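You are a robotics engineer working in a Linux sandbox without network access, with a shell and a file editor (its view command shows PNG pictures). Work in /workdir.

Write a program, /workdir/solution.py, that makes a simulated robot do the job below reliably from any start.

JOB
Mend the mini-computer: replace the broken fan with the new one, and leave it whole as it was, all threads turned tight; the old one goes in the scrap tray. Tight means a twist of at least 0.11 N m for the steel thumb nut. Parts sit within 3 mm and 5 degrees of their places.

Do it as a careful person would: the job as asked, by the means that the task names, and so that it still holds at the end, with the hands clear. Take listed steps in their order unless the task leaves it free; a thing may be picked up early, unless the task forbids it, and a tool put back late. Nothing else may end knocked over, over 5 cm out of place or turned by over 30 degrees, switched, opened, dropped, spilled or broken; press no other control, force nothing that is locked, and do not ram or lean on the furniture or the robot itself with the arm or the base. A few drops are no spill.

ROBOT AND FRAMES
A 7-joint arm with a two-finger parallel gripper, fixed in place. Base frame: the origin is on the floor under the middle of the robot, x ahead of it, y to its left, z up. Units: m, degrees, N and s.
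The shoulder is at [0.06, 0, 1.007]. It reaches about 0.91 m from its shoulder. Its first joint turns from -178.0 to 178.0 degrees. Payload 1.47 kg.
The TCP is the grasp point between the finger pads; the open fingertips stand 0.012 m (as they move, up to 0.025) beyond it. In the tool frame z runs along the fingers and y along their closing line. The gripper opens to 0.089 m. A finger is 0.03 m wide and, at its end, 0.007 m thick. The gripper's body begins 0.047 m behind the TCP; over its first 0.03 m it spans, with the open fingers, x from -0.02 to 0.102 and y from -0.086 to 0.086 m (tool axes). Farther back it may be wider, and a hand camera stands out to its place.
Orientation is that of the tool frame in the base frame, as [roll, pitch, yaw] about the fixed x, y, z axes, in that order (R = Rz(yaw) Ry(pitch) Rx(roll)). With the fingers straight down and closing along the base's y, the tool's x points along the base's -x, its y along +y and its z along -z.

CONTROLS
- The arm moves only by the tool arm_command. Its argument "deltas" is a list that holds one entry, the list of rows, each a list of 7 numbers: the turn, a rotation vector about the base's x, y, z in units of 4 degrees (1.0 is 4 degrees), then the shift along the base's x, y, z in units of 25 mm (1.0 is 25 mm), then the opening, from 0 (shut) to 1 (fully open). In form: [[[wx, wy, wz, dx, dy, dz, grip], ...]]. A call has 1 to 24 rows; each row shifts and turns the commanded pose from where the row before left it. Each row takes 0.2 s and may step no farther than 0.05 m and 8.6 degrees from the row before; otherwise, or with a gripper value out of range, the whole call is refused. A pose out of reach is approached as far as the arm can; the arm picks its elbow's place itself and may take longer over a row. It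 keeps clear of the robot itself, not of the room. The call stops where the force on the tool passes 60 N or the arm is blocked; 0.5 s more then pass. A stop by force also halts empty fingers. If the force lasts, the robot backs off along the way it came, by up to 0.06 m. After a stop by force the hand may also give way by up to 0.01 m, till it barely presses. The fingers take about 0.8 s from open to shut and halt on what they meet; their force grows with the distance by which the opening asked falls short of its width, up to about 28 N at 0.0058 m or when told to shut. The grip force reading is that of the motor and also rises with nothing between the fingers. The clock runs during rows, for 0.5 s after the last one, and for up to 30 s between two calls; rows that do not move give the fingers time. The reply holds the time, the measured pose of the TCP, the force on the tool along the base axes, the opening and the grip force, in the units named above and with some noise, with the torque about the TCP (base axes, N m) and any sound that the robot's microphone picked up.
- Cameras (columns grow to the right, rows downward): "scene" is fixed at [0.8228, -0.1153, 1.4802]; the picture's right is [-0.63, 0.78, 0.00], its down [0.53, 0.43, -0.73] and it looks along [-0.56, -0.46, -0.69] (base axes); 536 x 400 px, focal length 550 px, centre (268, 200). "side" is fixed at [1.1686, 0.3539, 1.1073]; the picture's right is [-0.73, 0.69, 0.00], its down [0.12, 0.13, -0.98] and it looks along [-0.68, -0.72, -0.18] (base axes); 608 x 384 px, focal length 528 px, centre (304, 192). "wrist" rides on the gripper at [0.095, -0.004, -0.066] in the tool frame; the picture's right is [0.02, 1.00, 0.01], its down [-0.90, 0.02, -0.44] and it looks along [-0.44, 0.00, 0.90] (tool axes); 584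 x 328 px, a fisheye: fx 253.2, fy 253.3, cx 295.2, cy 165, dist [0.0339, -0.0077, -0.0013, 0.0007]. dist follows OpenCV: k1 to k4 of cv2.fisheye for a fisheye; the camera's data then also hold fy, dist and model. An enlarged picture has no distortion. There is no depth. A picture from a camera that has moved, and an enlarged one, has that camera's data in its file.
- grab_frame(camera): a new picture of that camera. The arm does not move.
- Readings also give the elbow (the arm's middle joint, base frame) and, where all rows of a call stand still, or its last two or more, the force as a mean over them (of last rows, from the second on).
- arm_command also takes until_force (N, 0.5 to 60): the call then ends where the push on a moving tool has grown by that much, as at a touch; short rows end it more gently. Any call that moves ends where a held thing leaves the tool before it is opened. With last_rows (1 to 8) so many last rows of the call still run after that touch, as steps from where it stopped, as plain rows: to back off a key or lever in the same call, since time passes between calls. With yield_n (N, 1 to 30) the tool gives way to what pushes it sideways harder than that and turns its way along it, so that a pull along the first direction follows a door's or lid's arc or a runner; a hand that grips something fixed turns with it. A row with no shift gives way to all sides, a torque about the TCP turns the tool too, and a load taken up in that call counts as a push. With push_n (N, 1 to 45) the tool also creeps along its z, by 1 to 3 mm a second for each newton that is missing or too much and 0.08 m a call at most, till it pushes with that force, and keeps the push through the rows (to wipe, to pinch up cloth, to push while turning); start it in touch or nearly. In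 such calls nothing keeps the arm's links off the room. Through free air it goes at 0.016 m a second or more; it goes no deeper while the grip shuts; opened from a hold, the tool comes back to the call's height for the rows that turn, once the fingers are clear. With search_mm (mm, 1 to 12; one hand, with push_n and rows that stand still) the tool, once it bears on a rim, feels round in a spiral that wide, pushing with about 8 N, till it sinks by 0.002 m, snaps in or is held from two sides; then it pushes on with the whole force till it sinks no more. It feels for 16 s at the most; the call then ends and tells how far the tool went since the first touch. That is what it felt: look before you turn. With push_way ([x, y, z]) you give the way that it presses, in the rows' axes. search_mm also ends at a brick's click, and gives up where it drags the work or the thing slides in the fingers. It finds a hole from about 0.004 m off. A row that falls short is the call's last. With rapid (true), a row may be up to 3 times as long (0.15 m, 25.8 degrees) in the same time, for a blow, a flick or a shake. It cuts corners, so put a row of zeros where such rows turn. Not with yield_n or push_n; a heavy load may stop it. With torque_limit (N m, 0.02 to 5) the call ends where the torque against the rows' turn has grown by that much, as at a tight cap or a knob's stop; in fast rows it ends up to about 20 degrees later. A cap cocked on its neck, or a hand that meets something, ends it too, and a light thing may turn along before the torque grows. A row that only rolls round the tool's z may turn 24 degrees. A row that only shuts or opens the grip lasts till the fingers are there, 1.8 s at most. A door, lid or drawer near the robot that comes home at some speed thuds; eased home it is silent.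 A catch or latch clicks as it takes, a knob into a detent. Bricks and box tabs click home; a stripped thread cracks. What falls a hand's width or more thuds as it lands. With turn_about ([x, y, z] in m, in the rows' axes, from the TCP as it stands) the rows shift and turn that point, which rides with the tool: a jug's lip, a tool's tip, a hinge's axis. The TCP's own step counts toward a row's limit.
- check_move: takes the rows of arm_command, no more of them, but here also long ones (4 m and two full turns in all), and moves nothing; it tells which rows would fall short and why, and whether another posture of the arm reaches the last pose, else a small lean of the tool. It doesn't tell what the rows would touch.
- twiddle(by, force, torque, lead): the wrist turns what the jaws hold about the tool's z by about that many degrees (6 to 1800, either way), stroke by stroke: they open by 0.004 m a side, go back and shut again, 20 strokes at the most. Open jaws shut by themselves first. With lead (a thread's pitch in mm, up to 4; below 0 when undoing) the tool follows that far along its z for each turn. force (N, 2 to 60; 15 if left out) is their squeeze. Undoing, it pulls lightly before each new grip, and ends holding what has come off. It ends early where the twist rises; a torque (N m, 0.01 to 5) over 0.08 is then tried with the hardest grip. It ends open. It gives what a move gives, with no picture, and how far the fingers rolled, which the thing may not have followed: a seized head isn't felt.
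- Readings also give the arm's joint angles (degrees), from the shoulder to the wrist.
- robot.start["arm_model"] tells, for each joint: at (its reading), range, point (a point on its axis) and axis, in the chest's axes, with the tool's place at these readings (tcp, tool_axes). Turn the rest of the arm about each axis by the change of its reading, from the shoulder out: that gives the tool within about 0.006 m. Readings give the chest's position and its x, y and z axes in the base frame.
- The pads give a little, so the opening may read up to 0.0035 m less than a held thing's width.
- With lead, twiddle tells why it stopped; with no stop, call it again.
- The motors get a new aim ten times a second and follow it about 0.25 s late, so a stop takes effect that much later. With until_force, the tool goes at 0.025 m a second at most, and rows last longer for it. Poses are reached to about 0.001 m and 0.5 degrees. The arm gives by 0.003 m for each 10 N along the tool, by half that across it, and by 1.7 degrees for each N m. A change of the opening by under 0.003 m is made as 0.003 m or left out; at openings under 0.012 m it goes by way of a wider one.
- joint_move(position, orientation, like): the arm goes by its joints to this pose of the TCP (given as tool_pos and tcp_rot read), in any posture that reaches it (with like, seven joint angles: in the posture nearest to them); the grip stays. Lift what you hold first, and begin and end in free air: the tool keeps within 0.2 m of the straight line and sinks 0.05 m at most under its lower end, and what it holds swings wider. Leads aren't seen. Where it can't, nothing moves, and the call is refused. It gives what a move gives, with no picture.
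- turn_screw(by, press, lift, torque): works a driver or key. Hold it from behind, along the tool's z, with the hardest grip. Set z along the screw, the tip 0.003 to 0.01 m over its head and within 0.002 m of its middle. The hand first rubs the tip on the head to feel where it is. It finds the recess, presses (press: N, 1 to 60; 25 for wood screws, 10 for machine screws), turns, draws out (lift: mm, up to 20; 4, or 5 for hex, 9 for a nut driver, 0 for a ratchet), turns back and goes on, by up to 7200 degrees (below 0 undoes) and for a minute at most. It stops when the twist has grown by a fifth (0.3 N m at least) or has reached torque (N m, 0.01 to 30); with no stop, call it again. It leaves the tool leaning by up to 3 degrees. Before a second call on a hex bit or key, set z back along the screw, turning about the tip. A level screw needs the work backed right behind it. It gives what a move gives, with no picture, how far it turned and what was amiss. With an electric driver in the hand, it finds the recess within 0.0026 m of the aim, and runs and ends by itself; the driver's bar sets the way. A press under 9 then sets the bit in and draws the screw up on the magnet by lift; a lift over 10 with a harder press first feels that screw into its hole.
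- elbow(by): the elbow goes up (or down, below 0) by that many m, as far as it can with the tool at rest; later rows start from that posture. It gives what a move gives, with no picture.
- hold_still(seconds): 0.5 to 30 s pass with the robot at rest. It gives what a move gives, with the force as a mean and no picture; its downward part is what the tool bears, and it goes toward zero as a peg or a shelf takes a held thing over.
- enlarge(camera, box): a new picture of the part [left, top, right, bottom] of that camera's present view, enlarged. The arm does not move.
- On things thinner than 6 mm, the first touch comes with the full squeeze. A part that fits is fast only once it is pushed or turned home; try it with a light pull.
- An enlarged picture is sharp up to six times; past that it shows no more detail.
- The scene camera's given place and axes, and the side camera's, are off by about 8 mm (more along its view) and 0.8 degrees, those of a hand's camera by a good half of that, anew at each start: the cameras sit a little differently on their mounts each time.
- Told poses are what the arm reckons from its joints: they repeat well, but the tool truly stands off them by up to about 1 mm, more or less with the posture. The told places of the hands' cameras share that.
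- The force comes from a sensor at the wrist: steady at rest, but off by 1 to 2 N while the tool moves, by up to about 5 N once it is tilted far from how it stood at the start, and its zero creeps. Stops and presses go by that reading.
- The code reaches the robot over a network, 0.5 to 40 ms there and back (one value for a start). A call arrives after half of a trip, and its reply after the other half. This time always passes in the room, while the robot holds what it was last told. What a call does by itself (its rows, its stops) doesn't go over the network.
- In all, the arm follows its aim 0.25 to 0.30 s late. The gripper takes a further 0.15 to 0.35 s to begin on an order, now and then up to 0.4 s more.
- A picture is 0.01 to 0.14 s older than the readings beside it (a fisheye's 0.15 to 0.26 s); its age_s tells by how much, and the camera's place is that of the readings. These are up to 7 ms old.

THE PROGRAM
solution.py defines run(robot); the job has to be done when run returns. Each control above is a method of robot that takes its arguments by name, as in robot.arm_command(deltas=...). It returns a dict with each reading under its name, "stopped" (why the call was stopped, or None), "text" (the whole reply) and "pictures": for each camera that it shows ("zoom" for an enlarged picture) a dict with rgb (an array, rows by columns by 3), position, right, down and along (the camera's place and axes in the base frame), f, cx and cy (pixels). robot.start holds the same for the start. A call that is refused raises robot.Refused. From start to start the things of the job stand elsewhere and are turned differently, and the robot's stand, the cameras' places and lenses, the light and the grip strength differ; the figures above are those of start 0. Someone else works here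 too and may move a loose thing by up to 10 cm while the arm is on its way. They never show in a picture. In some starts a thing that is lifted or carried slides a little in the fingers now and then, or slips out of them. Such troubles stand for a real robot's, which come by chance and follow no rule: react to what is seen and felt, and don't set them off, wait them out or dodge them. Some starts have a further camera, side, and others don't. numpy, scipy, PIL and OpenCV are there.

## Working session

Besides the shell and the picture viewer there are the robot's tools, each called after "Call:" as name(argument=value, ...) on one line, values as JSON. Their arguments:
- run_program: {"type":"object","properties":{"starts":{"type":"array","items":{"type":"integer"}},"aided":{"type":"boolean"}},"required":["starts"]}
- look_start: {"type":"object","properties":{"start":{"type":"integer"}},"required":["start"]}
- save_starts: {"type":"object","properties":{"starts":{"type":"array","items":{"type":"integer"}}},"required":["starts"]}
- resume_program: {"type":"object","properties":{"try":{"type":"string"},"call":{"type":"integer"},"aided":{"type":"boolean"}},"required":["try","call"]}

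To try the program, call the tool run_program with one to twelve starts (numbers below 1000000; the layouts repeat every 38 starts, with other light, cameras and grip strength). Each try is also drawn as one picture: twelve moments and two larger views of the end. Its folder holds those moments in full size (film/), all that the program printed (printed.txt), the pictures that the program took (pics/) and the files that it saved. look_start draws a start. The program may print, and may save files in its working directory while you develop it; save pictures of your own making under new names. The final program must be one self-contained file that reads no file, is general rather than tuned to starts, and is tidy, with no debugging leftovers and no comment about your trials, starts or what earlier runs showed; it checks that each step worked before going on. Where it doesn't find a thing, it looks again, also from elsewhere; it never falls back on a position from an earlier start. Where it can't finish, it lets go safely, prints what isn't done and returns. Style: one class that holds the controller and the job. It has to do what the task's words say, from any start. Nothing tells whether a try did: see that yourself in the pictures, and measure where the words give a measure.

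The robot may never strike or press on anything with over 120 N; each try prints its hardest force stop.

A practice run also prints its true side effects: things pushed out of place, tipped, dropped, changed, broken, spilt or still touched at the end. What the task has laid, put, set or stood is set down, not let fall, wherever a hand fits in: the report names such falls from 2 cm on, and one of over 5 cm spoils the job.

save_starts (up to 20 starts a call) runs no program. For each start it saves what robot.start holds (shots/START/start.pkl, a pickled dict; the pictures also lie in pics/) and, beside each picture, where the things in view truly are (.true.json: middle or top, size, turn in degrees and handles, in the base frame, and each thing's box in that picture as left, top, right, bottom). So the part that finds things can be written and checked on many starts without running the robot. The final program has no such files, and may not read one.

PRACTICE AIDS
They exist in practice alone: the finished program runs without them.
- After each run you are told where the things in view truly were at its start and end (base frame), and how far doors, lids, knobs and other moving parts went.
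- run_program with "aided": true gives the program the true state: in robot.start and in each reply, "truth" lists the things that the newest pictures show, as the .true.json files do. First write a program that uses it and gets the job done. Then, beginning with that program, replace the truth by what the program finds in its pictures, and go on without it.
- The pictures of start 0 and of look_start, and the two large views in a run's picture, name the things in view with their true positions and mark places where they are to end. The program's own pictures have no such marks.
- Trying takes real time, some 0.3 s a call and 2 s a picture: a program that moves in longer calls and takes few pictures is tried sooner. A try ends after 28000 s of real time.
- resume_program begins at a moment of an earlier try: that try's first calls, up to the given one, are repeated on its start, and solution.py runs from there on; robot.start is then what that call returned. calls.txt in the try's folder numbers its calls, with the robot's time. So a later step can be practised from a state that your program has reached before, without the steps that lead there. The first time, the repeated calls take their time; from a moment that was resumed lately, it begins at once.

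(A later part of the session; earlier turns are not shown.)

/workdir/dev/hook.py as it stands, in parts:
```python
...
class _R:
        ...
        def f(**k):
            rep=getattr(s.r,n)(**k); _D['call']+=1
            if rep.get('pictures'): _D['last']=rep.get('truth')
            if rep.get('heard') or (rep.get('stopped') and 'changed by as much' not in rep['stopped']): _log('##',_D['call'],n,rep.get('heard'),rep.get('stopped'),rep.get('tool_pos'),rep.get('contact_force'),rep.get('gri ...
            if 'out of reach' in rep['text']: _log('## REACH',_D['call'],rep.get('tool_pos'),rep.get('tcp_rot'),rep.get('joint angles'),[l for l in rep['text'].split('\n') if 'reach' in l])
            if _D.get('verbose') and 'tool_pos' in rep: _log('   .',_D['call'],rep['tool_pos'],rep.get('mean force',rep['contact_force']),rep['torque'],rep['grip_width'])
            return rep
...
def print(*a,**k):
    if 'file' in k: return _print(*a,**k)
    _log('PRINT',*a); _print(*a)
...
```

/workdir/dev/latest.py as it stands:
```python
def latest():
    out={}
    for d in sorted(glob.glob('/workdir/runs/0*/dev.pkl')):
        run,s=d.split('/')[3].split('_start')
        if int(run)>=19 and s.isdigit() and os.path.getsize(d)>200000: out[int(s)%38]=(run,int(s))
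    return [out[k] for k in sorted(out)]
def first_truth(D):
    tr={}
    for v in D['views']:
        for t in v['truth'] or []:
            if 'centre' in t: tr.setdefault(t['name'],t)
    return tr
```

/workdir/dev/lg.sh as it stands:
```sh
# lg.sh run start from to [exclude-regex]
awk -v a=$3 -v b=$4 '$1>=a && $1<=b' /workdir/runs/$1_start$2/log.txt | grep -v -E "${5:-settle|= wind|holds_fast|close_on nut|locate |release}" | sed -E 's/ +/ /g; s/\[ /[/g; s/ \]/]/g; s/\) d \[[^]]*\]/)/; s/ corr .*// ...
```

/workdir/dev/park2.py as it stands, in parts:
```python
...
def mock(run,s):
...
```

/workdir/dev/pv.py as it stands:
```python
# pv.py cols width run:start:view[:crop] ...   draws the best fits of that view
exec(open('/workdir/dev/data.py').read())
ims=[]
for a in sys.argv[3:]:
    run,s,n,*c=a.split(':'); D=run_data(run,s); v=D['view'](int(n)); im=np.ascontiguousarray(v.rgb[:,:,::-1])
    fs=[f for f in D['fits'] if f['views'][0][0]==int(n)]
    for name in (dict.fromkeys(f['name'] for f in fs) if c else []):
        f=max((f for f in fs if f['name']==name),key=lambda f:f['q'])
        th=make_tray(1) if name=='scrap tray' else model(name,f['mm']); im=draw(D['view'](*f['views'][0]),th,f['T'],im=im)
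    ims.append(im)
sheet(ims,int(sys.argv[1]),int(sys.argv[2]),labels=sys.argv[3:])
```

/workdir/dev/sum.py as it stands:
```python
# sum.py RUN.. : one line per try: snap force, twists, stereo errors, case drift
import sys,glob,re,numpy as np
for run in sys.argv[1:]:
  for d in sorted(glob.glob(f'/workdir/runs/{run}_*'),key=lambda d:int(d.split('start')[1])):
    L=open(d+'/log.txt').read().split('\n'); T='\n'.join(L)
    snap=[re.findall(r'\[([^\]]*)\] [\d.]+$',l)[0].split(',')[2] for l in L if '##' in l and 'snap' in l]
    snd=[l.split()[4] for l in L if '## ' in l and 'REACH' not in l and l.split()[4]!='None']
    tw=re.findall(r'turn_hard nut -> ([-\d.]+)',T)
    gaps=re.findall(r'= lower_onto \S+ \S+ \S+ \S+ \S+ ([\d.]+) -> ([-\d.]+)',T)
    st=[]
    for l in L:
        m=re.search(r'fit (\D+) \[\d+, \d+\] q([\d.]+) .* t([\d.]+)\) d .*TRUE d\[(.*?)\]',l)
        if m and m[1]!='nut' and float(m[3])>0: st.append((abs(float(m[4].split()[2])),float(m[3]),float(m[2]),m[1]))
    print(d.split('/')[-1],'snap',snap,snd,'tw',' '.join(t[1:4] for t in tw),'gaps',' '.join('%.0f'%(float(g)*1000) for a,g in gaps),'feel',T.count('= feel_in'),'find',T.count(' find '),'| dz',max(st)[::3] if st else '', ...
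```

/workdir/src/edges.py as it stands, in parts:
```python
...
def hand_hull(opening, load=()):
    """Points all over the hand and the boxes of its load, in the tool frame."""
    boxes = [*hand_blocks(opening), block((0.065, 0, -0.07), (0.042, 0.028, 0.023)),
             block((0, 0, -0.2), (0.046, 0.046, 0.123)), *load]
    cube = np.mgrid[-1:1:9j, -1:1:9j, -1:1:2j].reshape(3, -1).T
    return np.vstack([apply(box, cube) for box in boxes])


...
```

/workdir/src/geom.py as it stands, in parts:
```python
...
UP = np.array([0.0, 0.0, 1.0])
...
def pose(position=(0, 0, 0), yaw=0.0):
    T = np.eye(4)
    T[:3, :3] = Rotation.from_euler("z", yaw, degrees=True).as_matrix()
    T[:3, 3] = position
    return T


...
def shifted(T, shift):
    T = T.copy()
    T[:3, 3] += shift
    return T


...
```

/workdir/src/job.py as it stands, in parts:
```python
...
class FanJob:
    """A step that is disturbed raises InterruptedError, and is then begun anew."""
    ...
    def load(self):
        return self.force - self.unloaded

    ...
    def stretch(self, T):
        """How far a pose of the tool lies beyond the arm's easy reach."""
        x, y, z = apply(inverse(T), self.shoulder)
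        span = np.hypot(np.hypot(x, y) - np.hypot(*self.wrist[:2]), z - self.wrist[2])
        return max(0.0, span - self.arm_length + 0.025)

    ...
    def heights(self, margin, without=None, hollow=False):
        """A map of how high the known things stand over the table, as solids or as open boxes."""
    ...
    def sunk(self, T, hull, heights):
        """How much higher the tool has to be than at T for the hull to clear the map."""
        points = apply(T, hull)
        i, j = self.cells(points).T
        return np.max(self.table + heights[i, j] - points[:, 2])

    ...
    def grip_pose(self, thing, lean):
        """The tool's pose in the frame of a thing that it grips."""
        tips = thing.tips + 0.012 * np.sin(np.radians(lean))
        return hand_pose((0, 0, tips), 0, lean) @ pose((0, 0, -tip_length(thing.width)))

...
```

Call:
run_program(starts=[39,40,45,48,49,50,54,55,64,69,74,75], aided=true)

```text
start 39: the program ran to its end; ended at 1257 s after 854 calls; force stops 0; side effects: none; picture: runs/035_start39/film.png
truly, at the start (base frame, m): new fan middle [0.226, -0.413, 0.755], turned -122.0 degrees; vented cover middle [0.482, -0.473, 0.822], turned 178.0 degrees; steel thumb nut middle [0.561, -0.415, 0.823], turned 178.0 degrees; steel thumb nut middle [0.402, -0.531, 0.823], turned 178.0 degrees; scrap top [0.247, -0.541, 0.751], turned -163.0 degrees; black plug middle [-0.036, -0.343, 0.753], turned -83.0 degrees; white plug middle [0.009, -0.492, 0.753], turned -32.0 degrees; scrap tray middle [0.247, -0.541, 0.76], turned -163.0 degrees
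truly, at the end (base frame, m): new fan middle [0.503, -0.471, 0.78], turned -92.0 degrees; vented cover middle [0.48, -0.47, 0.822], turned 177.0 degrees; steel thumb nut middle [0.56, -0.413, 0.823], turned 11.0 degrees; steel thumb nut middle [0.401, -0.528, 0.823], turned 53.0 degrees; broken fan middle [0.245, -0.538, 0.759], turned 107.0 degrees; scrap top [0.247, -0.541, 0.751], turned -163.0 degrees; mini computer middle [0.48, -0.471, 0.782], turned 178.0 degrees; leaflet middle [0.392, -0.75, 0.884], turned -178.0 degrees; scrap tray middle [0.247, -0.541, 0.76], turned -163.0 degrees; white plug middle [0.009, -0.492, 0.753], turned -32.0 degrees
Done.
t 1256.7 calls 854

start 40: the program ran to its end; ended at 1258 s after 859 calls; force stops 0; side effects: none; picture: runs/035_start40/film.png
truly, at the start (base frame, m): new fan middle [0.226, -0.457, 0.691], turned 45.0 degrees; vented cover middle [0.372, -0.593, 0.753], turned 179.0 degrees; steel thumb nut middle [0.443, -0.539, 0.754], turned 179.0 degrees; steel thumb nut middle [0.302, -0.647, 0.754], turned 179.0 degrees; scrap top [0.188, -0.602, 0.687], turned -97.0 degrees; scrap tray middle [0.188, -0.602, 0.696], turned -97.0 degrees; mini computer middle [0.372, -0.593, 0.716], turned 179.0 degrees
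truly, at the end (base frame, m): new fan middle [0.393, -0.586, 0.714], turned 89.0 degrees; vented cover middle [0.373, -0.586, 0.753], turned 179.0 degrees; steel thumb nut middle [0.443, -0.532, 0.754], turned -76.0 degrees; steel thumb nut middle [0.302, -0.64, 0.754], turned -73.0 degrees; broken fan middle [0.188, -0.599, 0.695], turned 83.0 degrees; scrap top [0.188, -0.602, 0.687], turned -97.0 degrees; mini computer middle [0.372, -0.586, 0.716], turned 179.0 degrees; scrap tray middle [0.188, -0.602, 0.696], turned -97.0 degrees; leaflet middle [0.433, -0.831, 0.81], turned -176.0 degrees
Done.
t 1258.2 calls 859

start 45: the program ran to its end; ended at 899 s after 626 calls; force stops 0; side effects: none; picture: runs/035_start45/film.png
truly, at the start (base frame, m): new fan middle [0.545, -0.432, 0.68], turned -45.0 degrees; vented cover middle [0.451, -0.55, 0.737], turned 167.0 degrees; steel thumb nut middle [0.533, -0.511, 0.738], turned 167.0 degrees; steel thumb nut middle [0.368, -0.59, 0.738], turned 167.0 degrees; scrap top [0.267, -0.567, 0.676], turned 172.0 degrees; mini computer middle [0.451, -0.55, 0.703], turned 167.0 degrees; scrap tray middle [0.267, -0.567, 0.684], turned 172.0 degrees
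truly, at the end (base frame, m): new fan middle [0.604, -0.488, 0.68], turned -42.0 degrees; vented cover middle [0.163, -0.71, 0.684], turned 77.0 degrees; blue fan clamp middle [0.146, -0.502, 0.68], turned 92.0 degrees; steel thumb nut middle [0.323, -0.44, 0.681], turned 93.0 degrees; steel thumb nut middle [0.243, -0.438, 0.681], turned 110.0 degrees; broken fan middle [0.267, -0.566, 0.683], turned 83.0 degrees; scrap top [0.267, -0.567, 0.676], turned 172.0 degrees; mini computer middle [0.449, -0.548, 0.703], turned 167.0 degrees; scrap tray middle [0.267, -0.567, 0.684], turned 172.0 degrees; leaflet middle [0.445, -0.821, 0.796], turned 173.0 degrees; adapter pack middle [0.954, -0.58, 0.691], turned -134.0 degrees
Disturbed: a pose is out of reach
Disturbed: a pose is out of reach
Disturbed: a pose is out of reach
Disturbed: a pose is out of reach
Disturbed: a pose is out of reach
Disturbed: a pose is out of reach
Disturbed: a pose is out of reach
Disturbed: a pose is out of reach
Not done: fitting the new fan, and all that comes after it.
t 899.4 calls 626

start 48: the program ran to its end; ended at 1225 s after 846 calls; force stops 0; side effects: none; picture: runs/035_start48/film.png
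truly, at the start (base frame, m): new fan middle [0.239, -0.613, 0.807], turned 128.0 degrees; vented cover middle [0.41, -0.516, 0.867], turned 168.0 degrees; steel thumb nut middle [0.502, -0.47, 0.868], turned 168.0 degrees; steel thumb nut middle [0.318, -0.562, 0.868], turned 168.0 degrees; scrap top [0.166, -0.422, 0.804], turned 20.0 degrees
truly, at the end (base frame, m): new fan middle [0.433, -0.52, 0.829], turned -101.0 degrees; vented cover middle [0.41, -0.516, 0.867], turned 169.0 degrees; steel thumb nut middle [0.5, -0.468, 0.868], turned -159.0 degrees; steel thumb nut middle [0.319, -0.563, 0.868], turned -136.0 degrees; broken fan middle [0.165, -0.42, 0.811], turned 110.0 degrees; scrap top [0.166, -0.422, 0.804], turned 20.0 degrees; mini computer middle [0.41, -0.516, 0.831], turned 169.0 degrees; leaflet middle [0.314, -0.821, 0.941], turned 176.0 degrees; scrap tray middle [0.166, -0.422, 0.812], turned 20.0 degrees
Disturbed: the clamp is no longer where it was
Done.
t 1225.1 calls 846

start 49: the program ran to its end; ended at 1291 s after 877 calls; force stops 0; side effects: none; picture: runs/035_start49/film.png
truly, at the start (base frame, m): new fan middle [0.183, -0.388, 0.706], turned -26.0 degrees; vented cover middle [0.466, -0.465, 0.764], turned -175.0 degrees; steel thumb nut middle [0.532, -0.403, 0.764], turned -175.0 degrees; steel thumb nut middle [0.4, -0.527, 0.764], turned -175.0 degrees; scrap top [0.276, -0.522, 0.702], turned 131.0 degrees; mini computer middle [0.466, -0.465, 0.729], turned -175.0 degrees; scrap tray middle [0.276, -0.522, 0.71], turned 131.0 degrees
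truly, at the end (base frame, m): new fan middle [0.486, -0.461, 0.727], turned 95.0 degrees; vented cover middle [0.465, -0.463, 0.764], turned -176.0 degrees; steel thumb nut middle [0.531, -0.401, 0.764], turned -21.0 degrees; steel thumb nut middle [0.399, -0.525, 0.764], turned 7.0 degrees; broken fan middle [0.276, -0.522, 0.71], turned 132.0 degrees; scrap top [0.276, -0.522, 0.702], turned 131.0 degrees; mini computer middle [0.465, -0.463, 0.729], turned -176.0 degrees; scrap tray middle [0.276, -0.522, 0.71], turned 131.0 degrees; leaflet middle [0.392, -0.773, 0.822], turned 168.0 degrees
Done.
t 1291.2 calls 877

start 50: the program ran to its end; ended at 1375 s after 951 calls; force stops 0; side effects: none; picture: runs/035_start50/film.png
truly, at the start (base frame, m): new fan middle [0.188, -0.387, 0.808], turned -4.0 degrees; vented cover middle [0.443, -0.504, 0.872], turned -180.0 degrees; steel thumb nut middle [0.517, -0.444, 0.873], turned -180.0 degrees; steel thumb nut middle [0.368, -0.563, 0.873], turned -180.0 degrees; scrap top [0.154, -0.582, 0.805], turned 162.0 degrees; white plug middle [-0.142, -0.462, 0.806], turned -97.0 degrees; black plug middle [-0.084, -0.329, 0.807], turned -90.0 degrees; scrap tray middle [0.154, -0.582, 0.815], turned 162.0 degrees
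truly, at the end (base frame, m): new fan middle [0.464, -0.502, 0.831], turned 90.0 degrees; vented cover middle [0.442, -0.502, 0.872], turned -180.0 degrees; steel thumb nut middle [0.516, -0.443, 0.873], turned -50.0 degrees; steel thumb nut middle [0.368, -0.562, 0.873], turned -53.0 degrees; broken fan middle [0.155, -0.579, 0.813], turned 72.0 degrees; scrap top [0.154, -0.582, 0.805], turned 162.0 degrees; mini computer middle [0.442, -0.502, 0.834], turned -180.0 degrees; leaflet middle [0.509, -0.796, 0.943], turned 173.0 degrees; scrap tray middle [0.154, -0.582, 0.815], turned 162.0 degrees
Disturbed: the nut is no longer where it was
Done.
t 1374.7 calls 951

start 54: the program ran to its end; ended at 1696 s after 1018 calls; force stops 0; side effects: none; picture: runs/035_start54/film.png
truly, at the start (base frame, m): new fan middle [0.388, -0.509, 0.7], turned 107.0 degrees; vented cover middle [0.4, -0.62, 0.755], turned -172.0 degrees; steel thumb nut middle [0.457, -0.56, 0.756], turned -172.0 degrees; steel thumb nut middle [0.343, -0.681, 0.757], turned 4.0 degrees; scrap top [0.22, -0.662, 0.697], turned -139.0 degrees; mini computer middle [0.4, -0.62, 0.722], turned -172.0 degrees
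truly, at the end (base frame, m): new fan middle [0.422, -0.615, 0.72], turned -173.0 degrees; vented cover middle [0.402, -0.618, 0.755], turned -173.0 degrees; steel thumb nut middle [0.461, -0.558, 0.756], turned 43.0 degrees; steel thumb nut middle [0.344, -0.677, 0.756], turned -29.0 degrees; broken fan middle [0.22, -0.662, 0.704], turned 131.0 degrees; scrap top [0.22, -0.662, 0.697], turned -139.0 degrees; mini computer middle [0.402, -0.617, 0.722], turned -173.0 degrees; scrap tray middle [0.22, -0.662, 0.705], turned -139.0 degrees; leaflet middle [0.308, -0.91, 0.816], turned 165.0 degrees
Done.
t 1696.5 calls 1018

start 55: the program ran to its end; ended at 1478 s after 912 calls; force stops 0; side effects: none; picture: runs/035_start55/film.png
truly, at the start (base frame, m): new fan middle [0.145, -0.733, 0.728], turned 6.0 degrees; vented cover middle [0.337, -0.624, 0.788], turned 156.0 degrees; steel thumb nut middle [0.439, -0.597, 0.789], turned -84.0 degrees; steel thumb nut middle [0.235, -0.651, 0.789], turned 151.0 degrees; scrap top [0.084, -0.584, 0.724], turned -94.0 degrees
truly, at the end (base frame, m): new fan middle [0.359, -0.633, 0.75], turned 67.0 degrees; vented cover middle [0.336, -0.623, 0.788], turned 157.0 degrees; steel thumb nut middle [0.438, -0.596, 0.788], turned 178.0 degrees; steel thumb nut middle [0.235, -0.65, 0.788], turned -16.0 degrees; broken fan middle [0.084, -0.582, 0.732], turned 87.0 degrees; scrap top [0.084, -0.584, 0.724], turned -94.0 degrees; mini computer middle [0.337, -0.623, 0.752], turned 156.0 degrees; scrap tray middle [0.084, -0.584, 0.733], turned -94.0 degrees; leaflet middle [0.224, -0.897, 0.859], turned 176.0 degrees
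Done.
t 1478.5 calls 912

start 64: the program ran to its end; ended at 1326 s after 894 calls; force stops 0; side effects: none; picture: runs/035_start64/film.png
truly, at the start (base frame, m): new fan middle [0.113, -0.482, 0.739], turned -17.0 degrees; vented cover middle [0.391, -0.59, 0.794], turned 167.0 degrees; steel thumb nut middle [0.478, -0.547, 0.795], turned 167.0 degrees; steel thumb nut middle [0.303, -0.632, 0.796], turned 122.0 degrees; scrap top [0.193, -0.615, 0.735], turned 70.0 degrees; scrap tray middle [0.193, -0.615, 0.743], turned 70.0 degrees; mini computer middle [0.391, -0.59, 0.761], turned 167.0 degrees; black plug middle [-0.064, -0.406, 0.738], turned -97.0 degrees
truly, at the end (base frame, m): new fan middle [0.412, -0.593, 0.759], turned 77.0 degrees; vented cover middle [0.39, -0.588, 0.794], turned 168.0 degrees; steel thumb nut middle [0.477, -0.546, 0.795], turned 39.0 degrees; steel thumb nut middle [0.303, -0.631, 0.795], turned -136.0 degrees; broken fan middle [0.192, -0.615, 0.742], turned 70.0 degrees; scrap top [0.193, -0.615, 0.735], turned 70.0 degrees; mini computer middle [0.39, -0.588, 0.761], turned 168.0 degrees; scrap tray middle [0.193, -0.615, 0.743], turned 70.0 degrees; leaflet middle [0.247, -0.865, 0.859], turned 171.0 degrees
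Disturbed: stopped in row 10: the held thing left the tool; the commanded pose is now the measured one
Done.
t 1325.7 calls 894

start 69: the program ran to its end; ended at 1662 s after 1070 calls; force stops 0; side effects: none; picture: runs/035_start69/film.png
truly, at the start (base frame, m): new fan middle [0.293, -0.521, 0.67], turned 1.0 degrees; vented cover middle [0.239, -0.682, 0.73], turned -166.0 degrees; steel thumb nut middle [0.293, -0.611, 0.731], turned -56.0 degrees; steel thumb nut middle [0.186, -0.753, 0.731], turned -14.0 degrees; scrap top [0.017, -0.67, 0.666], turned -140.0 degrees; scrap tray middle [0.017, -0.67, 0.674], turned -140.0 degrees; black plug middle [-0.207, -0.464, 0.668], turned -94.0 degrees; white plug middle [-0.212, -0.606, 0.668], turned -110.0 degrees; mini computer middle [0.239, -0.682, 0.694], turned -166.0 degrees
truly, at the end (base frame, m): new fan middle [0.26, -0.676, 0.691], turned -165.0 degrees; vented cover middle [0.24, -0.682, 0.73], turned -165.0 degrees; steel thumb nut middle [0.292, -0.609, 0.73], turned 124.0 degrees; steel thumb nut middle [0.187, -0.753, 0.73], turned -35.0 degrees; broken fan middle [0.015, -0.669, 0.673], turned 131.0 degrees; scrap top [0.017, -0.67, 0.666], turned -140.0 degrees; mini computer middle [0.24, -0.681, 0.694], turned -165.0 degrees; leaflet middle [0.206, -0.934, 0.787], turned 161.0 degrees; scrap tray middle [0.017, -0.67, 0.674], turned -140.0 degrees
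Disturbed: stopped in row 13: the held thing left the tool; the commanded pose is now the measured one
Disturbed: stopped in row 4: the held thing left the tool; the commanded pose is now the measured one
Done.
t 1662.3 calls 1070

start 74: the program ran to its end; ended at 1401 s after 916 calls; force stops 0; side effects: none; picture: runs/035_start74/film.png
truly, at the start (base frame, m): new fan middle [0.345, -0.321, 0.801], turned 45.0 degrees; vented cover middle [0.407, -0.504, 0.864], turned -174.0 degrees; steel thumb nut middle [0.48, -0.433, 0.865], turned -174.0 degrees; steel thumb nut middle [0.334, -0.576, 0.865], turned -174.0 degrees; scrap top [0.151, -0.463, 0.797], turned -86.0 degrees; scrap tray middle [0.151, -0.463, 0.805], turned -86.0 degrees; mini computer middle [0.407, -0.504, 0.827], turned -174.0 degrees; black plug middle [-0.096, -0.29, 0.8], turned -95.0 degrees; white plug middle [-0.126, -0.44, 0.799], turned -59.0 degrees
truly, at the end (base frame, m): new fan middle [0.433, -0.5, 0.824], turned 96.0 degrees; vented cover middle [0.409, -0.503, 0.864], turned -174.0 degrees; steel thumb nut middle [0.482, -0.432, 0.865], turned -51.0 degrees; steel thumb nut middle [0.336, -0.574, 0.865], turned -74.0 degrees; broken fan middle [0.152, -0.463, 0.805], turned 94.0 degrees; scrap top [0.151, -0.463, 0.797], turned -86.0 degrees; leaflet middle [0.281, -0.734, 0.932], turned -175.0 degrees; mini computer middle [0.409, -0.503, 0.827], turned -174.0 degrees; scrap tray middle [0.151, -0.463, 0.805], turned -86.0 degrees
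Done.
t 1400.7 calls 916

start 75: the program ran to its end; ended at 1741 s after 1034 calls; force stops 0; side effects: none; picture: runs/035_start75/film.png
truly, at the start (base frame, m): new fan middle [0.161, -0.533, 0.671], turned 62.0 degrees; vented cover middle [0.502, -0.559, 0.731], turned -160.0 degrees; steel thumb nut middle [0.546, -0.486, 0.732], turned 25.0 degrees; steel thumb nut middle [0.458, -0.633, 0.732], turned -140.0 degrees; scrap top [0.316, -0.619, 0.667], turned 121.0 degrees
truly, at the end (base frame, m): new fan middle [0.52, -0.551, 0.693], turned -160.0 degrees; vented cover middle [0.501, -0.558, 0.731], turned -160.0 degrees; steel thumb nut middle [0.546, -0.485, 0.731], turned -57.0 degrees; steel thumb nut middle [0.457, -0.632, 0.731], turned -100.0 degrees; broken fan middle [0.315, -0.619, 0.675], turned 121.0 degrees; scrap top [0.316, -0.619, 0.667], turned 121.0 degrees; mini computer middle [0.501, -0.558, 0.695], turned -160.0 degrees; scrap tray middle [0.316, -0.619, 0.675], turned 121.0 degrees; leaflet middle [0.456, -0.854, 0.789], turned -180.0 degrees
Done.
t 1741.2 calls 1034
```

```bash
cd /workdir; grep -B7 -m1 REACH runs/035_start45/log.txt | sed -E 's/ +/ /g; s/\) d \[[^]]*\]/)/' | cut -c1-330; for s in 64 69; do grep -B2 -A1 "## .*left the tool" runs/035_start$s/log.txt | sed -E 's/ +/ /g; s/the commanded.*one//' | cut -c1-150| grep -v '!!!'; done; python dev/sum.py 035 | cut -c5-200; cat dev/drift.py
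```

```text
 734.0 fit new fan [495] q1.00 n196 (603.7 -488.1 672.4 y-42.0 t0.0) TRUE d[ 0.3 0.1 -0.4] dyaw -0.0 tilt 0
 734.0 fit new fan [495] q1.00 n196 (603.7 -488.1 672.4 y-42.0 t0.0) TRUE d[ 0.3 0.1 -0.4] dyaw -0.0 tilt 0
 736.5 fit new fan [495] q1.00 n196 (603.7 -488.1 672.4 y-42.0 t0.0) TRUE d[ 0.3 0.1 -0.4] dyaw -0.0 tilt 0
 736.5 fit new fan [495] q1.00 n196 (603.7 -488.1 672.4 y-42.0 t0.0) TRUE d[ 0.3 0.1 -0.4] dyaw -0.0 tilt 0
 736.5 fit new fan [495, 498] q1.00 n392 (603.6 -488.0 672.4 y-42.0 t0.1) TRUE d[ 0.4 0. -0.4] dyaw -0.0 tilt 0
 736.5 pick new fan (469.9 -552.6 693.8 y-12.8 t0.0) 
 736.5 seize new fan (603.6 -488.0 697.1 y-42.0 t0.0) 
 739.1 ## REACH 501 [0.5924, -0.4911, 0.764] [179.9, 0.1, -41.6] [-41.3, 80.7, -7.4, 20.9, 7.4, 78.7, -2.4] ['out of reach, approached as far as the arm can: row 3 (row 3: the arm is stretched; short by 0.011 m and 0.0 degrees)']
 541.7 = take_up cover -> None in_hand [ -0.72 0. -32.46 0. 9.1 0. ]
 544.6 = lift -> None tool (386.2 -588.6 831.2 y-13.0 t9.0) F[ 0.2 0.26 -0.97] Tq[-0.06, 0.07, -0.03] w10.4 ff28
 545.3 ## 365 arm_command None stopped in row 10: the held thing left the tool;  [0.5573, -0.5225, 0.8354] [0.5, 0.4, 0.1] 0.0
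 787.5 = take_up new fan -> None in_hand [ 2.03 0. -24.66 0. 0. 0. ]
 790.4 = lift -> None tool (293.4 -520.3 703.3 y-88.7 t0.1) F[ 0.11 0.1 -1. ] Tq[0.01, 0.03, -0.03] w56.2 ff28
 791.5 ## 521 arm_command None stopped in row 13: the held thing left the tool;  [0.2571, -0.6758, 0.7621] [0.3, 0.3, -0.5] 0.041
--
1312.7 = settle (176.5 -743.4 767.3 y-32.4 t29.1) -> None err [-0.2 0.67 0.44 -0.1 -0.06 0.07] F[-0.16 0.39 -0.76]
1316.2 = lower_onto (187.6 -749.8 720.7 y-32.3 t0.0) 0.0083 -> 0.0047 tool (176.8 -743.2 763.6 y-32.3 t29.2) F[-0.2 0.3 0. ] Tq[-0.09, -0.04, -0.05] w
1316.9 ## 902 arm_command None stopped in row 4: the held thing left the tool;  [0.1779, -0.7402, 0.7657] [-0.3, 0.9, 0.5] 0.0
start39 snap [' 27.1'] ['pop', 'snap'] tw .24 .24 gaps -1 -1 -0 0 1 -0 1 -0 5 6 feel 0 find 1 | dz (0.9, 'new fan') t 1.4 q (0.74, 'clamp')
start40 snap [' 28.4'] ['pop', 'snap'] tw .23 .24 gaps -0 -0 0 1 1 5 -1 1 1 4 4 feel 1 find 2 | dz (3.3, 'cover') t 1.5 q (0.59, 'cover')
start45 snap [] ['pop'] tw  gaps -0 -1 0 0 -0 feel 0 find 1 | dz (13.6, 'new fan') t 13.3 q (0.11, 'new fan')
start48 snap [' 8.5'] ['pop', 'snap'] tw .27 .23 gaps -1 -1 -0 0 0 -1 1 -0 3 4 3 feel 0 find 1 | dz (1.1, 'cover') t 4.2 q (0.72, 'clamp')
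start49 snap [' 11.8'] ['pop', 'snap'] tw .20 .20 gaps -1 -1 -0 -0 -1 -0 1 0 4 4 feel 0 find 1 | dz (0.8, 'cover') t 0.7 q (0.78, 'clamp')
start50 snap [' 30.8'] ['pop', 'snap'] tw .23 .22 gaps -1 -1 0 1 1 -1 1 1 5 5 feel 0 find 2 | dz (0.7, 'clamp') t 1.3 q (0.82, 'clamp')
start54 snap [' 12.3'] ['pop', 'snap'] tw .17 .19 gaps -1 -1 0 0 -0 -0 6 1 4 4 feel 1 find 2 | dz (1.5, 'clamp') t 2.5 q (0.86, 'clamp')
start55 snap [' 39.0'] ['pop', 'snap'] tw .25 .23 gaps -1 -1 -0 0 0 -0 1 0 3 3 feel 0 find 1 | dz (1.1, 'cover') t 5.5 q (0.79, 'clamp')
start64 snap [' 16.8'] ['pop', 'snap'] tw .20 .21 gaps -1 -1 -0 -1 -1 1 0 4 6 feel 0 find 2 | dz (1.4, 'clamp') t 4.9 q (0.8, 'clamp')
start69 snap [' 8.4'] ['pop', 'snap'] tw .23 .21 gaps -2 -2 -0 0 -0 -3 -0 1 0 4 8 5 feel 0 find 3 | dz (4.7, 'new fan') t 8.8 q (0.8, 'clamp')
start74 snap [' 15.3'] ['pop', 'snap'] tw .26 .22 gaps -0 -1 0 0 1 -0 1 0 5 5 feel 0 find 1 | dz (0.8, 'cover') t 2.8 q (0.75, 'clamp')
start75 snap [' 13.2'] ['pop', 'snap'] tw .18 .22 gaps -1 -1 0 0 -0 -1 0 -0 4 6 feel 0 find 1 | dz (1.1, 'clamp') t 1.2 q (0.84, 'clamp')
import sys,glob,re,numpy as np
for run in sys.argv[1:]:
  for d in sorted(glob.glob(f'/workdir/runs/{run}_*')):
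    out=[];p0=None;last=None;step=''
    for l in open(d+'/log.txt'):
        m=re.match(r' *[\d.]+  (\w+ [a-z ]*)',l)
        if m and l[7:9]!='  ': step=m[1].strip().replace('put_aside','off').replace('install','in').replace('learn_seat','see')
        if '= feel_in' in l: out.append('FEEL')
        if '= press_home' in l: out.append('PRESS')
        m=re.search(r'fit (case) .* q([\d.]+) n\d+ \(([-\d.]+) ([-\d.]+) .*TRUE d\[(.*?)\]',l)
        if m:
            p=np.array([float(m[3]),float(m[4])])+np.array(m[5].split()[:2],float); p=np.rint(p)
            if p0 is None: p0=last=p
            if np.abs(p-last).max()>0.5: out.append('%s:%s'%(step,(p-p0).astype(int))); last=p
    print(d.split('/')[-1],' '.join(out))
```

```bash
cd /workdir && python dev/drift.py 035 | cut -c5-200; sh dev/lg.sh 035 40 725 860 "release|locate|fit case|   \. " | grep -v -E "^ [0-9.]+ \. " | cut -c1-150 | grep -A22 "pick new fan" | tail -18; grep -E "fit cover \[[0-9]+, [0-9]+\]" runs/035_start40/log.txt | sed -E 's/ +/ /g; s/\) d \[[^]]*\]/)/'; sh dev/lg.sh 035 69 1300 1375 "release|locate" | cut -c1-150 | head -32
```

```text
start39 see broken fan:[-1  2] PRESS
start40 see broken fan:[-1  1] FEEL in new fan:[0 5] PRESS
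start45 see broken fan:[-1  2]
start48 in clamp:[-1 -1] PRESS
start49 see broken fan:[-1  1] PRESS in cover:[-1  2]
start50 PRESS
start54 FEEL PRESS in cover:[ 0 -1]
start55 see broken fan:[-1  1] PRESS
start64 see broken fan:[-1  1] PRESS
start69 see broken fan:[0 2] PRESS
start74 PRESS
start75 see broken fan:[-1  0] PRESS
 99.8 fit cover [67, 70] q0.96 n722 (371.5 -591.9 739.8 y-1.1 t0.1) TRUE d[ 0.5 -1.1 1.2] dyaw 0.1 tilt 0
 293.2 fit cover [197, 200] q0.96 n725 (371.7 -591.8 739.9 y-1.1 t0.1) TRUE d[ 0.3 -1.2 1.1] dyaw 0.1 tilt 0
 484.8 fit cover [325, 328] q0.97 n732 (371.0 -591.8 739.2 y-1.2 t0.1) TRUE d[ 1. -0.2 1.8] dyaw 0.2 tilt 0
 837.0 fit cover [588, 591] q0.59 n444 (566.7 -463.6 686.3 y13.5 t0.4) TRUE d[ 0.3 -60.4 -3.3] dyaw 0.5 tilt 0
 850.5 fit cover [597, 601] q0.97 n718 (566.1 -523.2 682.0 y13.6 t0.2) TRUE d[ 0.9 -0.8 1. ] dyaw 0.4 tilt 0
 898.6 fit cover [634, 637] q0.97 n730 (371.3 -586.1 739.7 y-1.3 t0.1) TRUE d[ 0.7 -0.9 1.3] dyaw 0.3 tilt 0
 903.6 fit cover [640, 643] q0.97 n734 (372.0 -586.0 740.7 y-1.3 t0.1) TRUE d[ 0. -1. 0.3] dyaw 0.3 tilt 0
1087.9 fit cover [752, 755] q0.97 n729 (371.6 -585.2 739.2 y-1.3 t0.1) TRUE d[ 1.4 -0.8 1.8] dyaw 0.3 tilt 0
1300.1 = holds_fast -> False tool (195.0 -740.8 762.7 y-128.5 t24.3) F[-2.58 -2.05 -3.72] Tq[-0.22, 0.04, 0.01] w15.6
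1306.2 fit nut [892] q0.92 n91 (187.9 -749.8 734.2 y-32.4 t5.0) TRUE d[0.1 -1.2 -0.2] dy 15.4 tilt 3
1306.2 = check_hold view892 in_hand [-7.37 0.47 -39.62 -0.14 29.09 0.02]
1306.2 search stud 892 ['0.74 (189.1 -750.5 720.7 y-32.3)'] from (187.6 -749.8 720.7 y-32.3) 0.0s
1306.2 fit stud [892] q0.00 n0 (189.1 -750.5 720.7 y-32.3) 
1312.7 = settle (176.5 -743.4 767.3 y-32.4 t29.1) err [-0.2 0.67 0.44 -0.1 -0.06 0.07] F[-0.16 0.39 -0.76]
1316.2 = lower_onto (187.6 -749.8 720.7 y-32.3) 0.0083 -> 0.0047 tool (176.8 -743.2 763.6 y-32.3 t29.2) F[-0.2 0.3 0.] Tq[-0.09, -0.04, -0.05] w15.6
1316.9 ## 902 arm_command None stopped in row 4: the held thing left the tool; the commanded pose is now the measured one [0.1779, -0.7402, 0.7657] [-
1318.5 !!! wind InterruptedError('stopped in row 4: the held thing left the tool; the commanded pose is now the measured one')
1318.5 PRINT Disturbed: stopped in row 4: the held thing left the tool; the commanded pose is now the measured one
1318.5 recover 
1330.0 fit cover [909] q0.93 n360 (240.4 -682.1 717.7 y15.8) TRUE d[-0.4 0.1 0.3] dy 0.2
1330.0 fit cover [909] q0.93 n360 (240.4 -682.1 717.7 y15.8) TRUE d[-0.4 0.1 0.3] dy 0.2
1332.6 fit cover [909] q0.94 n361 (240.4 -682.1 717.7 y15.8) TRUE d[-0.4 0.1 0.3] dy 0.2
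1332.6 fit cover [909] q0.94 n361 (240.4 -682.1 717.7 y15.8) TRUE d[-0.4 0.1 0.3] dy 0.2
1332.6 fit cover [909, 912] q0.94 n710 (240.0 -682.2 717.0 y15.8) TRUE d[0. 0.2 1.] dy 0.2
1332.6 find nut 
1342.5 fit nut [919] q0.85 n83 (188.5 -754.0 726.1 y0.0) TRUE d[-0.5 0. -1.1] dy -38.0
1342.5 fit nut [919] q0.45 n53 (190.8 -758.1 726.1 y105.9) TRUE d[-2.8 4.1 -1.1] dy 36.1
1342.5 fit nut [919] q0.55 n58 (189.4 -753.2 726.1 y0.0) TRUE d[-1.4 -0.8 -1.1] dy -38.0
1345.0 fit nut [919, 922] q0.90 n198 (188.7 -753.8 723.5 y0.0) TRUE d[-0.7 -0.2 1.5] dy -38.0
1345.0 fit nut [919, 922] q0.34 n87 (192.1 -757.1 723.3 y104.9) TRUE d[-4.1 3.1 1.7] dy 37.1
1345.0 fit nut [919, 922] q0.44 n88 (189.6 -753.5 724.3 y0.0) TRUE d[-1.6 -0.5 0.7] dy -38.0
1345.0 centre_on nut -1 
1357.2 = settle (195.0 -745.8 771.5 y-128.3 t24.0) err [-0.25 -0.09 -0.01 0.06 0.07 0.27] F[-0.09 0.83 -0.36]
1360.7 = settle (195.0 -745.8 754.9 y-128.3 t24.0) err [-0.25 -0.39 0.65 0.06 0.07 0.27] F[0.02 0.87 -0.52]
1367.9 = wind nut 97.1420 -> False tool (179.8 -748.6 755.3 y-31.0 t24.0) F[-0.3 0.4 -0.6] Tq[-0.08, -0.08, -0.03] w24.7 ff0
1369.0 = settle (180.2 -748.4 754.9 y-32.3 t24.0) err [-0.46 -0.25 0.65 -0.15 0.1 0.12] F[-0.3 0.44 -0.52]
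1370.1 fit nut [935, 940] q0.76 n170 (188.6 -754.2 722.8 y0.0) TRUE d[-0.6 0.2 2.2] dy -38.0
1370.1 tighten nut 
1370.8 = wind nut -0.0003 -> False tool (179.7 -748.6 755.6 y-32.1 t24.0) F[-0.31 0.48 -0.5] Tq[-0.08, -0.07, -0.04] w24.7 ff0
1372.0 = settle (180.0 -748.7 757.0 y-32.3 t24.0) err [-0.36 -0.05 0.38 -0.15 0.1 0.14] F[-0.54 0.42 -0.64]
```

```bash
cd /workdir && sh dev/lg.sh 035 69 1245 1301 "release|locate" | cut -c1-150 | grep -v -E "q0\.[0-5]" | tail -19; echo; grep -A19 "pick new fan" runs/035_start40/log.txt | sed -E 's/ +/ /g; s/\) d \[[^]]*\]/)/' | cut -c1-170 | tail -15; echo; grep -B8 "= feel_in" runs/035_start54/log.txt | sed -E 's/ +/ /g; s/\) d \[[^]]*\]/)/' | cut -c1-170
```

```text
1247.9 fit nut [847] q0.94 n118 (128.7 -571.4 662.5 y14.6) TRUE d[-0.7 0.4 -0.5] dy -75.6
1250.5 fit nut [847, 850] q0.98 n245 (128.5 -570.3 661.1 y14.6) TRUE d[-0.5 -0.7 0.9] dy -75.6
1250.5 start_nut nut 
1250.5 pick nut (187.6 -749.8 720.7 y-32.3) 
1250.5 seize nut (125.9 -560.5 696.7 y-75.4 t24.0) 
1260.3 = settle (125.9 -560.5 713.3 y-75.4 t24.0) err [-0.14 0.7 -0.01 0.02 -0.09 0.02] F[-0.36 0.78 -0.63]
1266.0 = settle (125.9 -560.5 696.7 y-75.4 t24.0) err [-0.14 0.3 -0.35 0.02 -0.09 0.02] F[-0.21 0.81 -0.62]
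1267.1 fit nut [864] q0.97 n110 (128.9 -571.2 662.5 y14.6) TRUE d[-0.9 0.2 -0.5] dy -75.6
1267.1 fit nut [864] q0.97 n110 (128.9 -571.2 662.5 y14.6) TRUE d[-0.9 0.2 -0.5] dy -75.6
1269.0 = close_on nut tool (126.0 -560.5 696.4 y-75.4 t24.0) F[-0.09 0.79 -0.68] Tq[-0.16, -0.02, -0.03] w15.6
1269.0 = take_up nut in_hand [-3.64 0. -35.44 0. 24. 0.]
1271.9 = lift tool (125.8 -560.8 712.7 y-75.4 t24.0) F[-0.26 0.69 -1.06] Tq[-0.14, -0.06, -0.01] w15.6
1277.9 fit nut [871] q0.95 n100 (188.1 -749.3 736.8 y-32.2 t0.2) TRUE d[-1.1 0.3 -1.8] dy 15.2
1277.9 = check_hold view871 in_hand [-3.76 0.41 -36.35 -0.14 24.07 0.03]
1277.9 search stud 871 ['0.66 (186.9 -748.3 720.7 y-32.3)'] from (187.6 -749.8 720.7 y-32.3) 0.0s
1283.3 = settle (177.7 -744.1 763.8 y-32.4 t24.1) err [0.16 -0.22 -0.58 0.05 0.17 0.18] F[-2.81 0.96 -2.01]
1289.5 = lower_onto (187.6 -749.8 720.7 y-32.3) 0.0083 -> 0.0076 tool (178.3 -744.8 763.1 y-32.2 t24.0) F[-2. -1.3 -1.] Tq[-0.03, -0.04, -0.07] w15.6
1294.7 = wind nut -96 0.0000 -> False tool (194.8 -741.3 762.7 y-128.5 t24.3) F[-2.8 0.3 -0.2] Tq[-0.2, 0.06, 0.01] w15.6
1300.1 = holds_fast -> False tool (195.0 -740.8 762.7 y-128.5 t24.3) F[-2.58 -2.05 -3.72] Tq[-0.22, 0.04, 0.01] w15.6

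 672.5 fit new fan [478] q1.00 n196 (225.6 -456.3 682.1 y-44.6 t0.0) TRUE d[ 0.4 -0.7 0.9] dyaw -0.4 tilt 0
 672.5 fit new fan [478] q1.00 n196 (225.6 -456.3 682.1 y-44.6 t0.0) TRUE d[ 0.4 -0.7 0.9] dyaw -0.4 tilt 0
 674.3 = close_on new fan -> None tool (225.0 -456.5 707.7 y-44.6 t0.1) F[0.24 0.09 0.72] Tq[0.0, 0.02, -0.01] w56.0 ff27
 674.3 = take_up new fan -> None in_hand [ 0.24 0. -25.56 0. 0.1 0. ]
 677.3 = lift -> None tool (225.0 -456.1 723.2 y-44.6 t0.1) F[0.24 0.13 0.05] Tq[0.01, 0.0, -0.01] w56.0 ff28
 683.3 fit new fan [485] q0.91 n168 (390.8 -590.0 750.9 y-1.1 t0.2) TRUE d[ 0.2 -1. 1.1] dyaw 0.1 tilt 0
 683.3 fit new fan [485] q0.97 n179 (390.3 -590.0 750.6 y-1.1 t0.4) TRUE d[ 0.7 -1. 1.4] dyaw 0.1 tilt 0
 683.3 = check_hold view485 -> None in_hand [ -0.61 0.22 -25.75 -0.07 0.58 -0.01]
 683.3 fit case [485] q0.78 n96 (370.7 -590.2 682.1 y-0.9 t0.0) TRUE d[ 0.3 -0.8 0.9] dyaw -0.1 tilt 0
 683.3 fit case [485] q0.78 n96 (370.7 -590.2 682.1 y-0.9 t0.0) TRUE d[ 0.3 -0.8 0.9] dyaw -0.1 tilt 0
 687.8 = settle (392.0 -590.7 743.0 y-0.9 t0.6) -> None err [-0.18 -0.32 0.5 0.02 -0.22 -0.19] F[0.12 0.19 0.05]
 691.8 = lower_onto (391.6 -590.4 705.2 y-0.9 t0.0) 0.0120 -> 0.0047 tool (391.7 -591.2 735.7 y-1.1 t0.8) F[0.1 0.1 1.1] Tq[-0.02, 0.02, -0.01] w56.0 ff28
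 708.9 = feel_in -> 0.0001 tool (392.5 -587.1 735.6 y-1.4 t0.7) F[-0.35 -0.31 5.45] Tq[0.17, -0.01, 0.15] w56.0 ff27
 713.0 fit new fan [496] q0.22 n40 (381.3 -589.1 742.6 y-0.8 t1.5) TRUE d[ 5.7 -0.9 0.4] dyaw -0.2 tilt 0
 713.0 fit new fan [496] q0.92 n170 (386.5 -589.3 742.2 y-0.9 t0.3) TRUE d[ 0.5 -0.7 0.8] dyaw -0.1 tilt 0

 965.6 fit clamp [613] q0.83 n91 (419.8 -617.7 754.4 y8.0 t0.7) TRUE d[ 0.2 -0.3 1.6] dyaw 0.0 tilt 0
 965.6 fit clamp [613] q0.85 n94 (419.1 -617.8 752.9 y7.9 t1.9) TRUE d[ 0.9 -0.2 3.1] dyaw 0.1 tilt 0
 965.6 = check_hold view613 -> None in_hand [ -1.15 0.26 -33.49 -0.02 10.93 -0.11]
 965.6 fit case [613] q0.96 n116 (400.6 -620.0 692.7 y8.1 t0.0) TRUE d[-0.6 0. 0.3] dyaw -0.1 tilt 0
 965.6 fit case [613] q0.96 n116 (400.6 -620.0 692.7 y8.1 t0.0) TRUE d[-0.6 0. 0.3] dyaw -0.1 tilt 0
 969.7 = settle (414.5 -618.4 772.3 y8.2 t10.9) -> None err [ 0.48 0.46 0.21 0.12 -0.25 0.45] F[ 0. -0.08 0.8 ]
 973.6 = lower_onto (419.7 -617.4 727.2 y8.1 t0.0) 0.0120 -> 0.0065 tool (415.2 -618.6 766.8 y8.5 t10.9) F[-0.2 -0.2 1.5] Tq[0.02, -0.01, -0.01] w10.4 ff28
 973.6 ## 619 arm_command None stopped in row 4: it sank and bears again, or is held from two sides; the commanded pose is now the measured one [0.4143, -0.6176, 0.7594] 
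 977.3 = feel_in -> 0.0074 tool (414.3 -617.6 759.4 y8.2 t10.1) F[-0.86 0.01 4.87] Tq[-0.02, 0.06, 0.0] w10.4 ff27
```

```bash
cd /workdir && awk '$1>860' runs/035_start69/log.txt | grep -E "fit case|fit cover \[[0-9]+, |in_place|= lower_onto|fit stud|search stud|pick nut|install|check_hold" | sed -E 's/ +/ /g; s/\) d \[[^]]*\]/)/; s/Tq.*//' | uniq | cut -c1-150 | tail -26; python dev/pv.py 3 400 035:69:871 035:69:892 035:69:909
```

```text
 984.6 = lower_onto (260.5 -674.9 699.7 y15.0 t0.0) 0.0120 -> 0.0011 tool (259.3 -675.6 730.4 y15.0 t0.5) F[0. 0.7 0.3] 
1002.9 = in_place clamp -> True tool (259.2 -675.0 752.5 y14.9 t0.4) F[ 0.06 0.48 -0.57] 
1002.9 install cover 
1007.4 fit case [681] q0.95 n182 (239.9 -680.2 662.5 y14.9 t0.0) TRUE d[ 0.1 0.2 -0.5] dyaw 0.1 tilt 0
1013.4 fit cover [684, 687] q0.95 n725 (439.5 -569.4 662.2 y-0.6 t0.1) TRUE d[-0.5 -0.6 -0.2] dyaw -0.4 tilt 0
1037.8 = check_hold view705 -> None in_hand [ 0.05 0.38 -31.09 0.09 0.05 0.12]
1048.1 = lower_onto (239.9 -680.2 717.7 y14.9 t0.0) 0.0120 -> 0.0003 tool (240.7 -681.0 749.1 y14.8 t0.1) F[-0.5 1.3 1. ] 
1060.4 fit cover [721, 724] q0.96 n726 (239.7 -681.2 716.8 y14.9 t0.0) TRUE d[0.3 0.2 1.2] dyaw 0.1 tilt 0
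1060.4 = in_place cover -> True tool (223.3 -615.1 812.7 y14.8 t0.1) F[-0.23 0.36 -0.57] 
1065.4 fit cover [727, 730] q0.96 n723 (239.9 -681.2 717.2 y14.9 t0.0) TRUE d[0.1 0.2 0.8] dyaw 0.1 tilt 0
1074.3 pick nut (292.7 -609.1 720.7 y38.9 t0.0) 
1097.5 = check_hold view755 -> None in_hand [ 0.29 0.35 -32.83 -0.15 0.84 -0. ]
1097.5 search stud 755 ['0.82 (294.0 -608.4 720.7 y38.9 t0.0)'] from (292.7 -609.1 720.7 y38.9 t0.0) 0.0s
1097.5 fit stud [755] q0.81 n26 (293.8 -608.5 720.7 y38.9 t0.0) 
1104.9 = lower_onto (293.8 -608.5 720.7 y38.9 t0.0) 0.0083 -> 0.0035 tool (294.0 -608.8 757.1 y39.0 t0.9) F[ 0.1 0.3 -0.1] 
1242.4 fit cover [840, 843] q0.96 n727 (240.5 -679.9 717.6 y14.6 t0.0) TRUE d[-0.5 -0.1 0.4] dyaw -0.6 tilt 0
1250.5 pick nut (187.6 -749.8 720.7 y-32.3 t0.0) 
1277.9 = check_hold view871 -> None in_hand [ -3.76 0.41 -36.35 -0.14 24.07 0.03]
1277.9 search stud 871 ['0.66 (186.9 -748.3 720.7 y-32.3 t0.0)'] from (187.6 -749.8 720.7 y-32.3 t0.0) 0.0s
1277.9 fit stud [871] q0.00 n0 (186.9 -748.3 720.7 y-32.3 t0.0) 
1289.5 = lower_onto (187.6 -749.8 720.7 y-32.3 t0.0) 0.0083 -> 0.0076 tool (178.3 -744.8 763.1 y-32.2 t24.0) F[-2. -1.3 -1. ] 
1306.2 = check_hold view892 -> None in_hand [ -7.37 0.47 -39.62 -0.14 29.09 0.02]
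1306.2 search stud 892 ['0.74 (189.1 -750.5 720.7 y-32.3 t0.0)'] from (187.6 -749.8 720.7 y-32.3 t0.0) 0.0s
1306.2 fit stud [892] q0.00 n0 (189.1 -750.5 720.7 y-32.3 t0.0) 
1316.2 = lower_onto (187.6 -749.8 720.7 y-32.3 t0.0) 0.0083 -> 0.0047 tool (176.8 -743.2 763.6 y-32.3 t29.2) F[-0.2 0.3 0. ] 
1332.6 fit cover [909, 912] q0.94 n710 (240.0 -682.2 717.0 y15.8 t0.0) TRUE d[0. 0.2 1. ] dyaw 0.2 tilt 0
```

View /workdir/v/a.png

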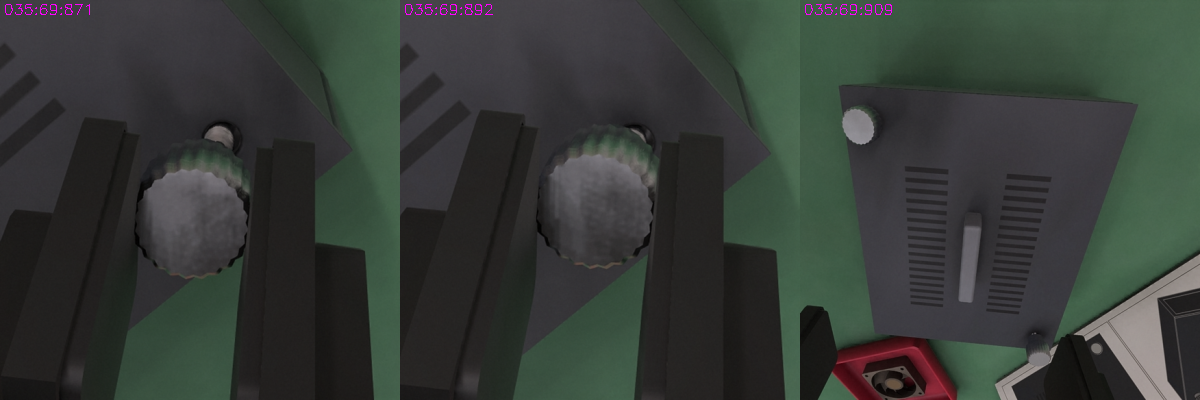

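```bash
cd /workdir && python - <<'EOF'
__name__='x'
exec(open('/workdir/dev/park2.py').read())
j=mock('035',45); f=j.new_fan; f.T=pose((0.6036,-0.488,j.table),-42); j.cover.T=None
print(j.shoulder,j.wrist,j.arm_length)
hull=hand_hull(f.width+0.014); H=j.heights(0.004,f,hollow=True)
for lean in (0,3,6,9,12):
    T=f.T@j.grip_pose(f,lean); print(lean,j.stretch(T),j.stretch(shifted(T,UP*0.07)),j.sunk(T,hull,H),j.sunk(T,hull,j.unknown))
for s in range(38):
    k=FanJob(SimpleNamespace(start=pickle.load(open(f'/workdir/shots/{s}/start.pkl','rb')))); print(s,(k.shoulder*1000).round(),(k.wrist*1000).round(),round(k.arm_length*1000),end='; ') if s in (0,3,7,16,20) else 0
EOF
grep REACH runs/035_start45/log.txt | cut -c1-140 | head -4
```

```text
[0.06 0.   1.01] [ 0.01  0.07 -0.25] 0.6487422946057302
0 0.0338576881332505 0.0308691899421085 0.014765333747275622 -0.006717425996653259
3 0.020362580035919044 0.016905519263851067 0.01502307415139148 -0.006503540480391035
6 0.007234615702260673 0.003209823530432067 0.015376901265263254 -0.00628115782688099
9 0.0 0.0 0.03261654706348327 -0.006050887571518615
12 0.0 0.0 0.0329971848638535 -0.0058133608690682514
0 [  60.    0. 1007.] [  56.   51. -247.] 649; 3 [  60.    0. 1007.] [  63.   42. -247.] 649; 7 [  60.    0. 1007.] [  12.   75. -247.] 649; 16 [  60.    0. 1007.] [   4.   76. -246.] 649; 20 [  60.    0. 1007.] [  64.  -41. -247.] 649;  739.1     ## REACH 501 [0.5924, -0.4911, 0.764] [179.9, 0.1, -41.6] [-41.3, 80.7, -7.4, 20.9, 7.4, 78.7, -2.4] ['out of reach, approached a
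 759.9     ## REACH 518 [0.594, -0.489, 0.7637] [-179.8, 0.1, -42.1] [-41.5, 77.9, -4.6, 25.9, 4.8, 76.4, -1.5] ['out of reach, approached a
 782.0     ## REACH 535 [0.5947, -0.4906, 0.7636] [179.9, -0.3, -42.0] [-41.9, 82.0, -3.7, 18.5, 3.6, 79.2, -1.1] ['out of reach, approached
 805.1     ## REACH 553 [0.5947, -0.4891, 0.7642] [180.0, 0.0, -41.9] [-42.0, 80.2, -2.3, 21.6, 2.3, 78.3, -1.0] ['out of reach, approached 
```

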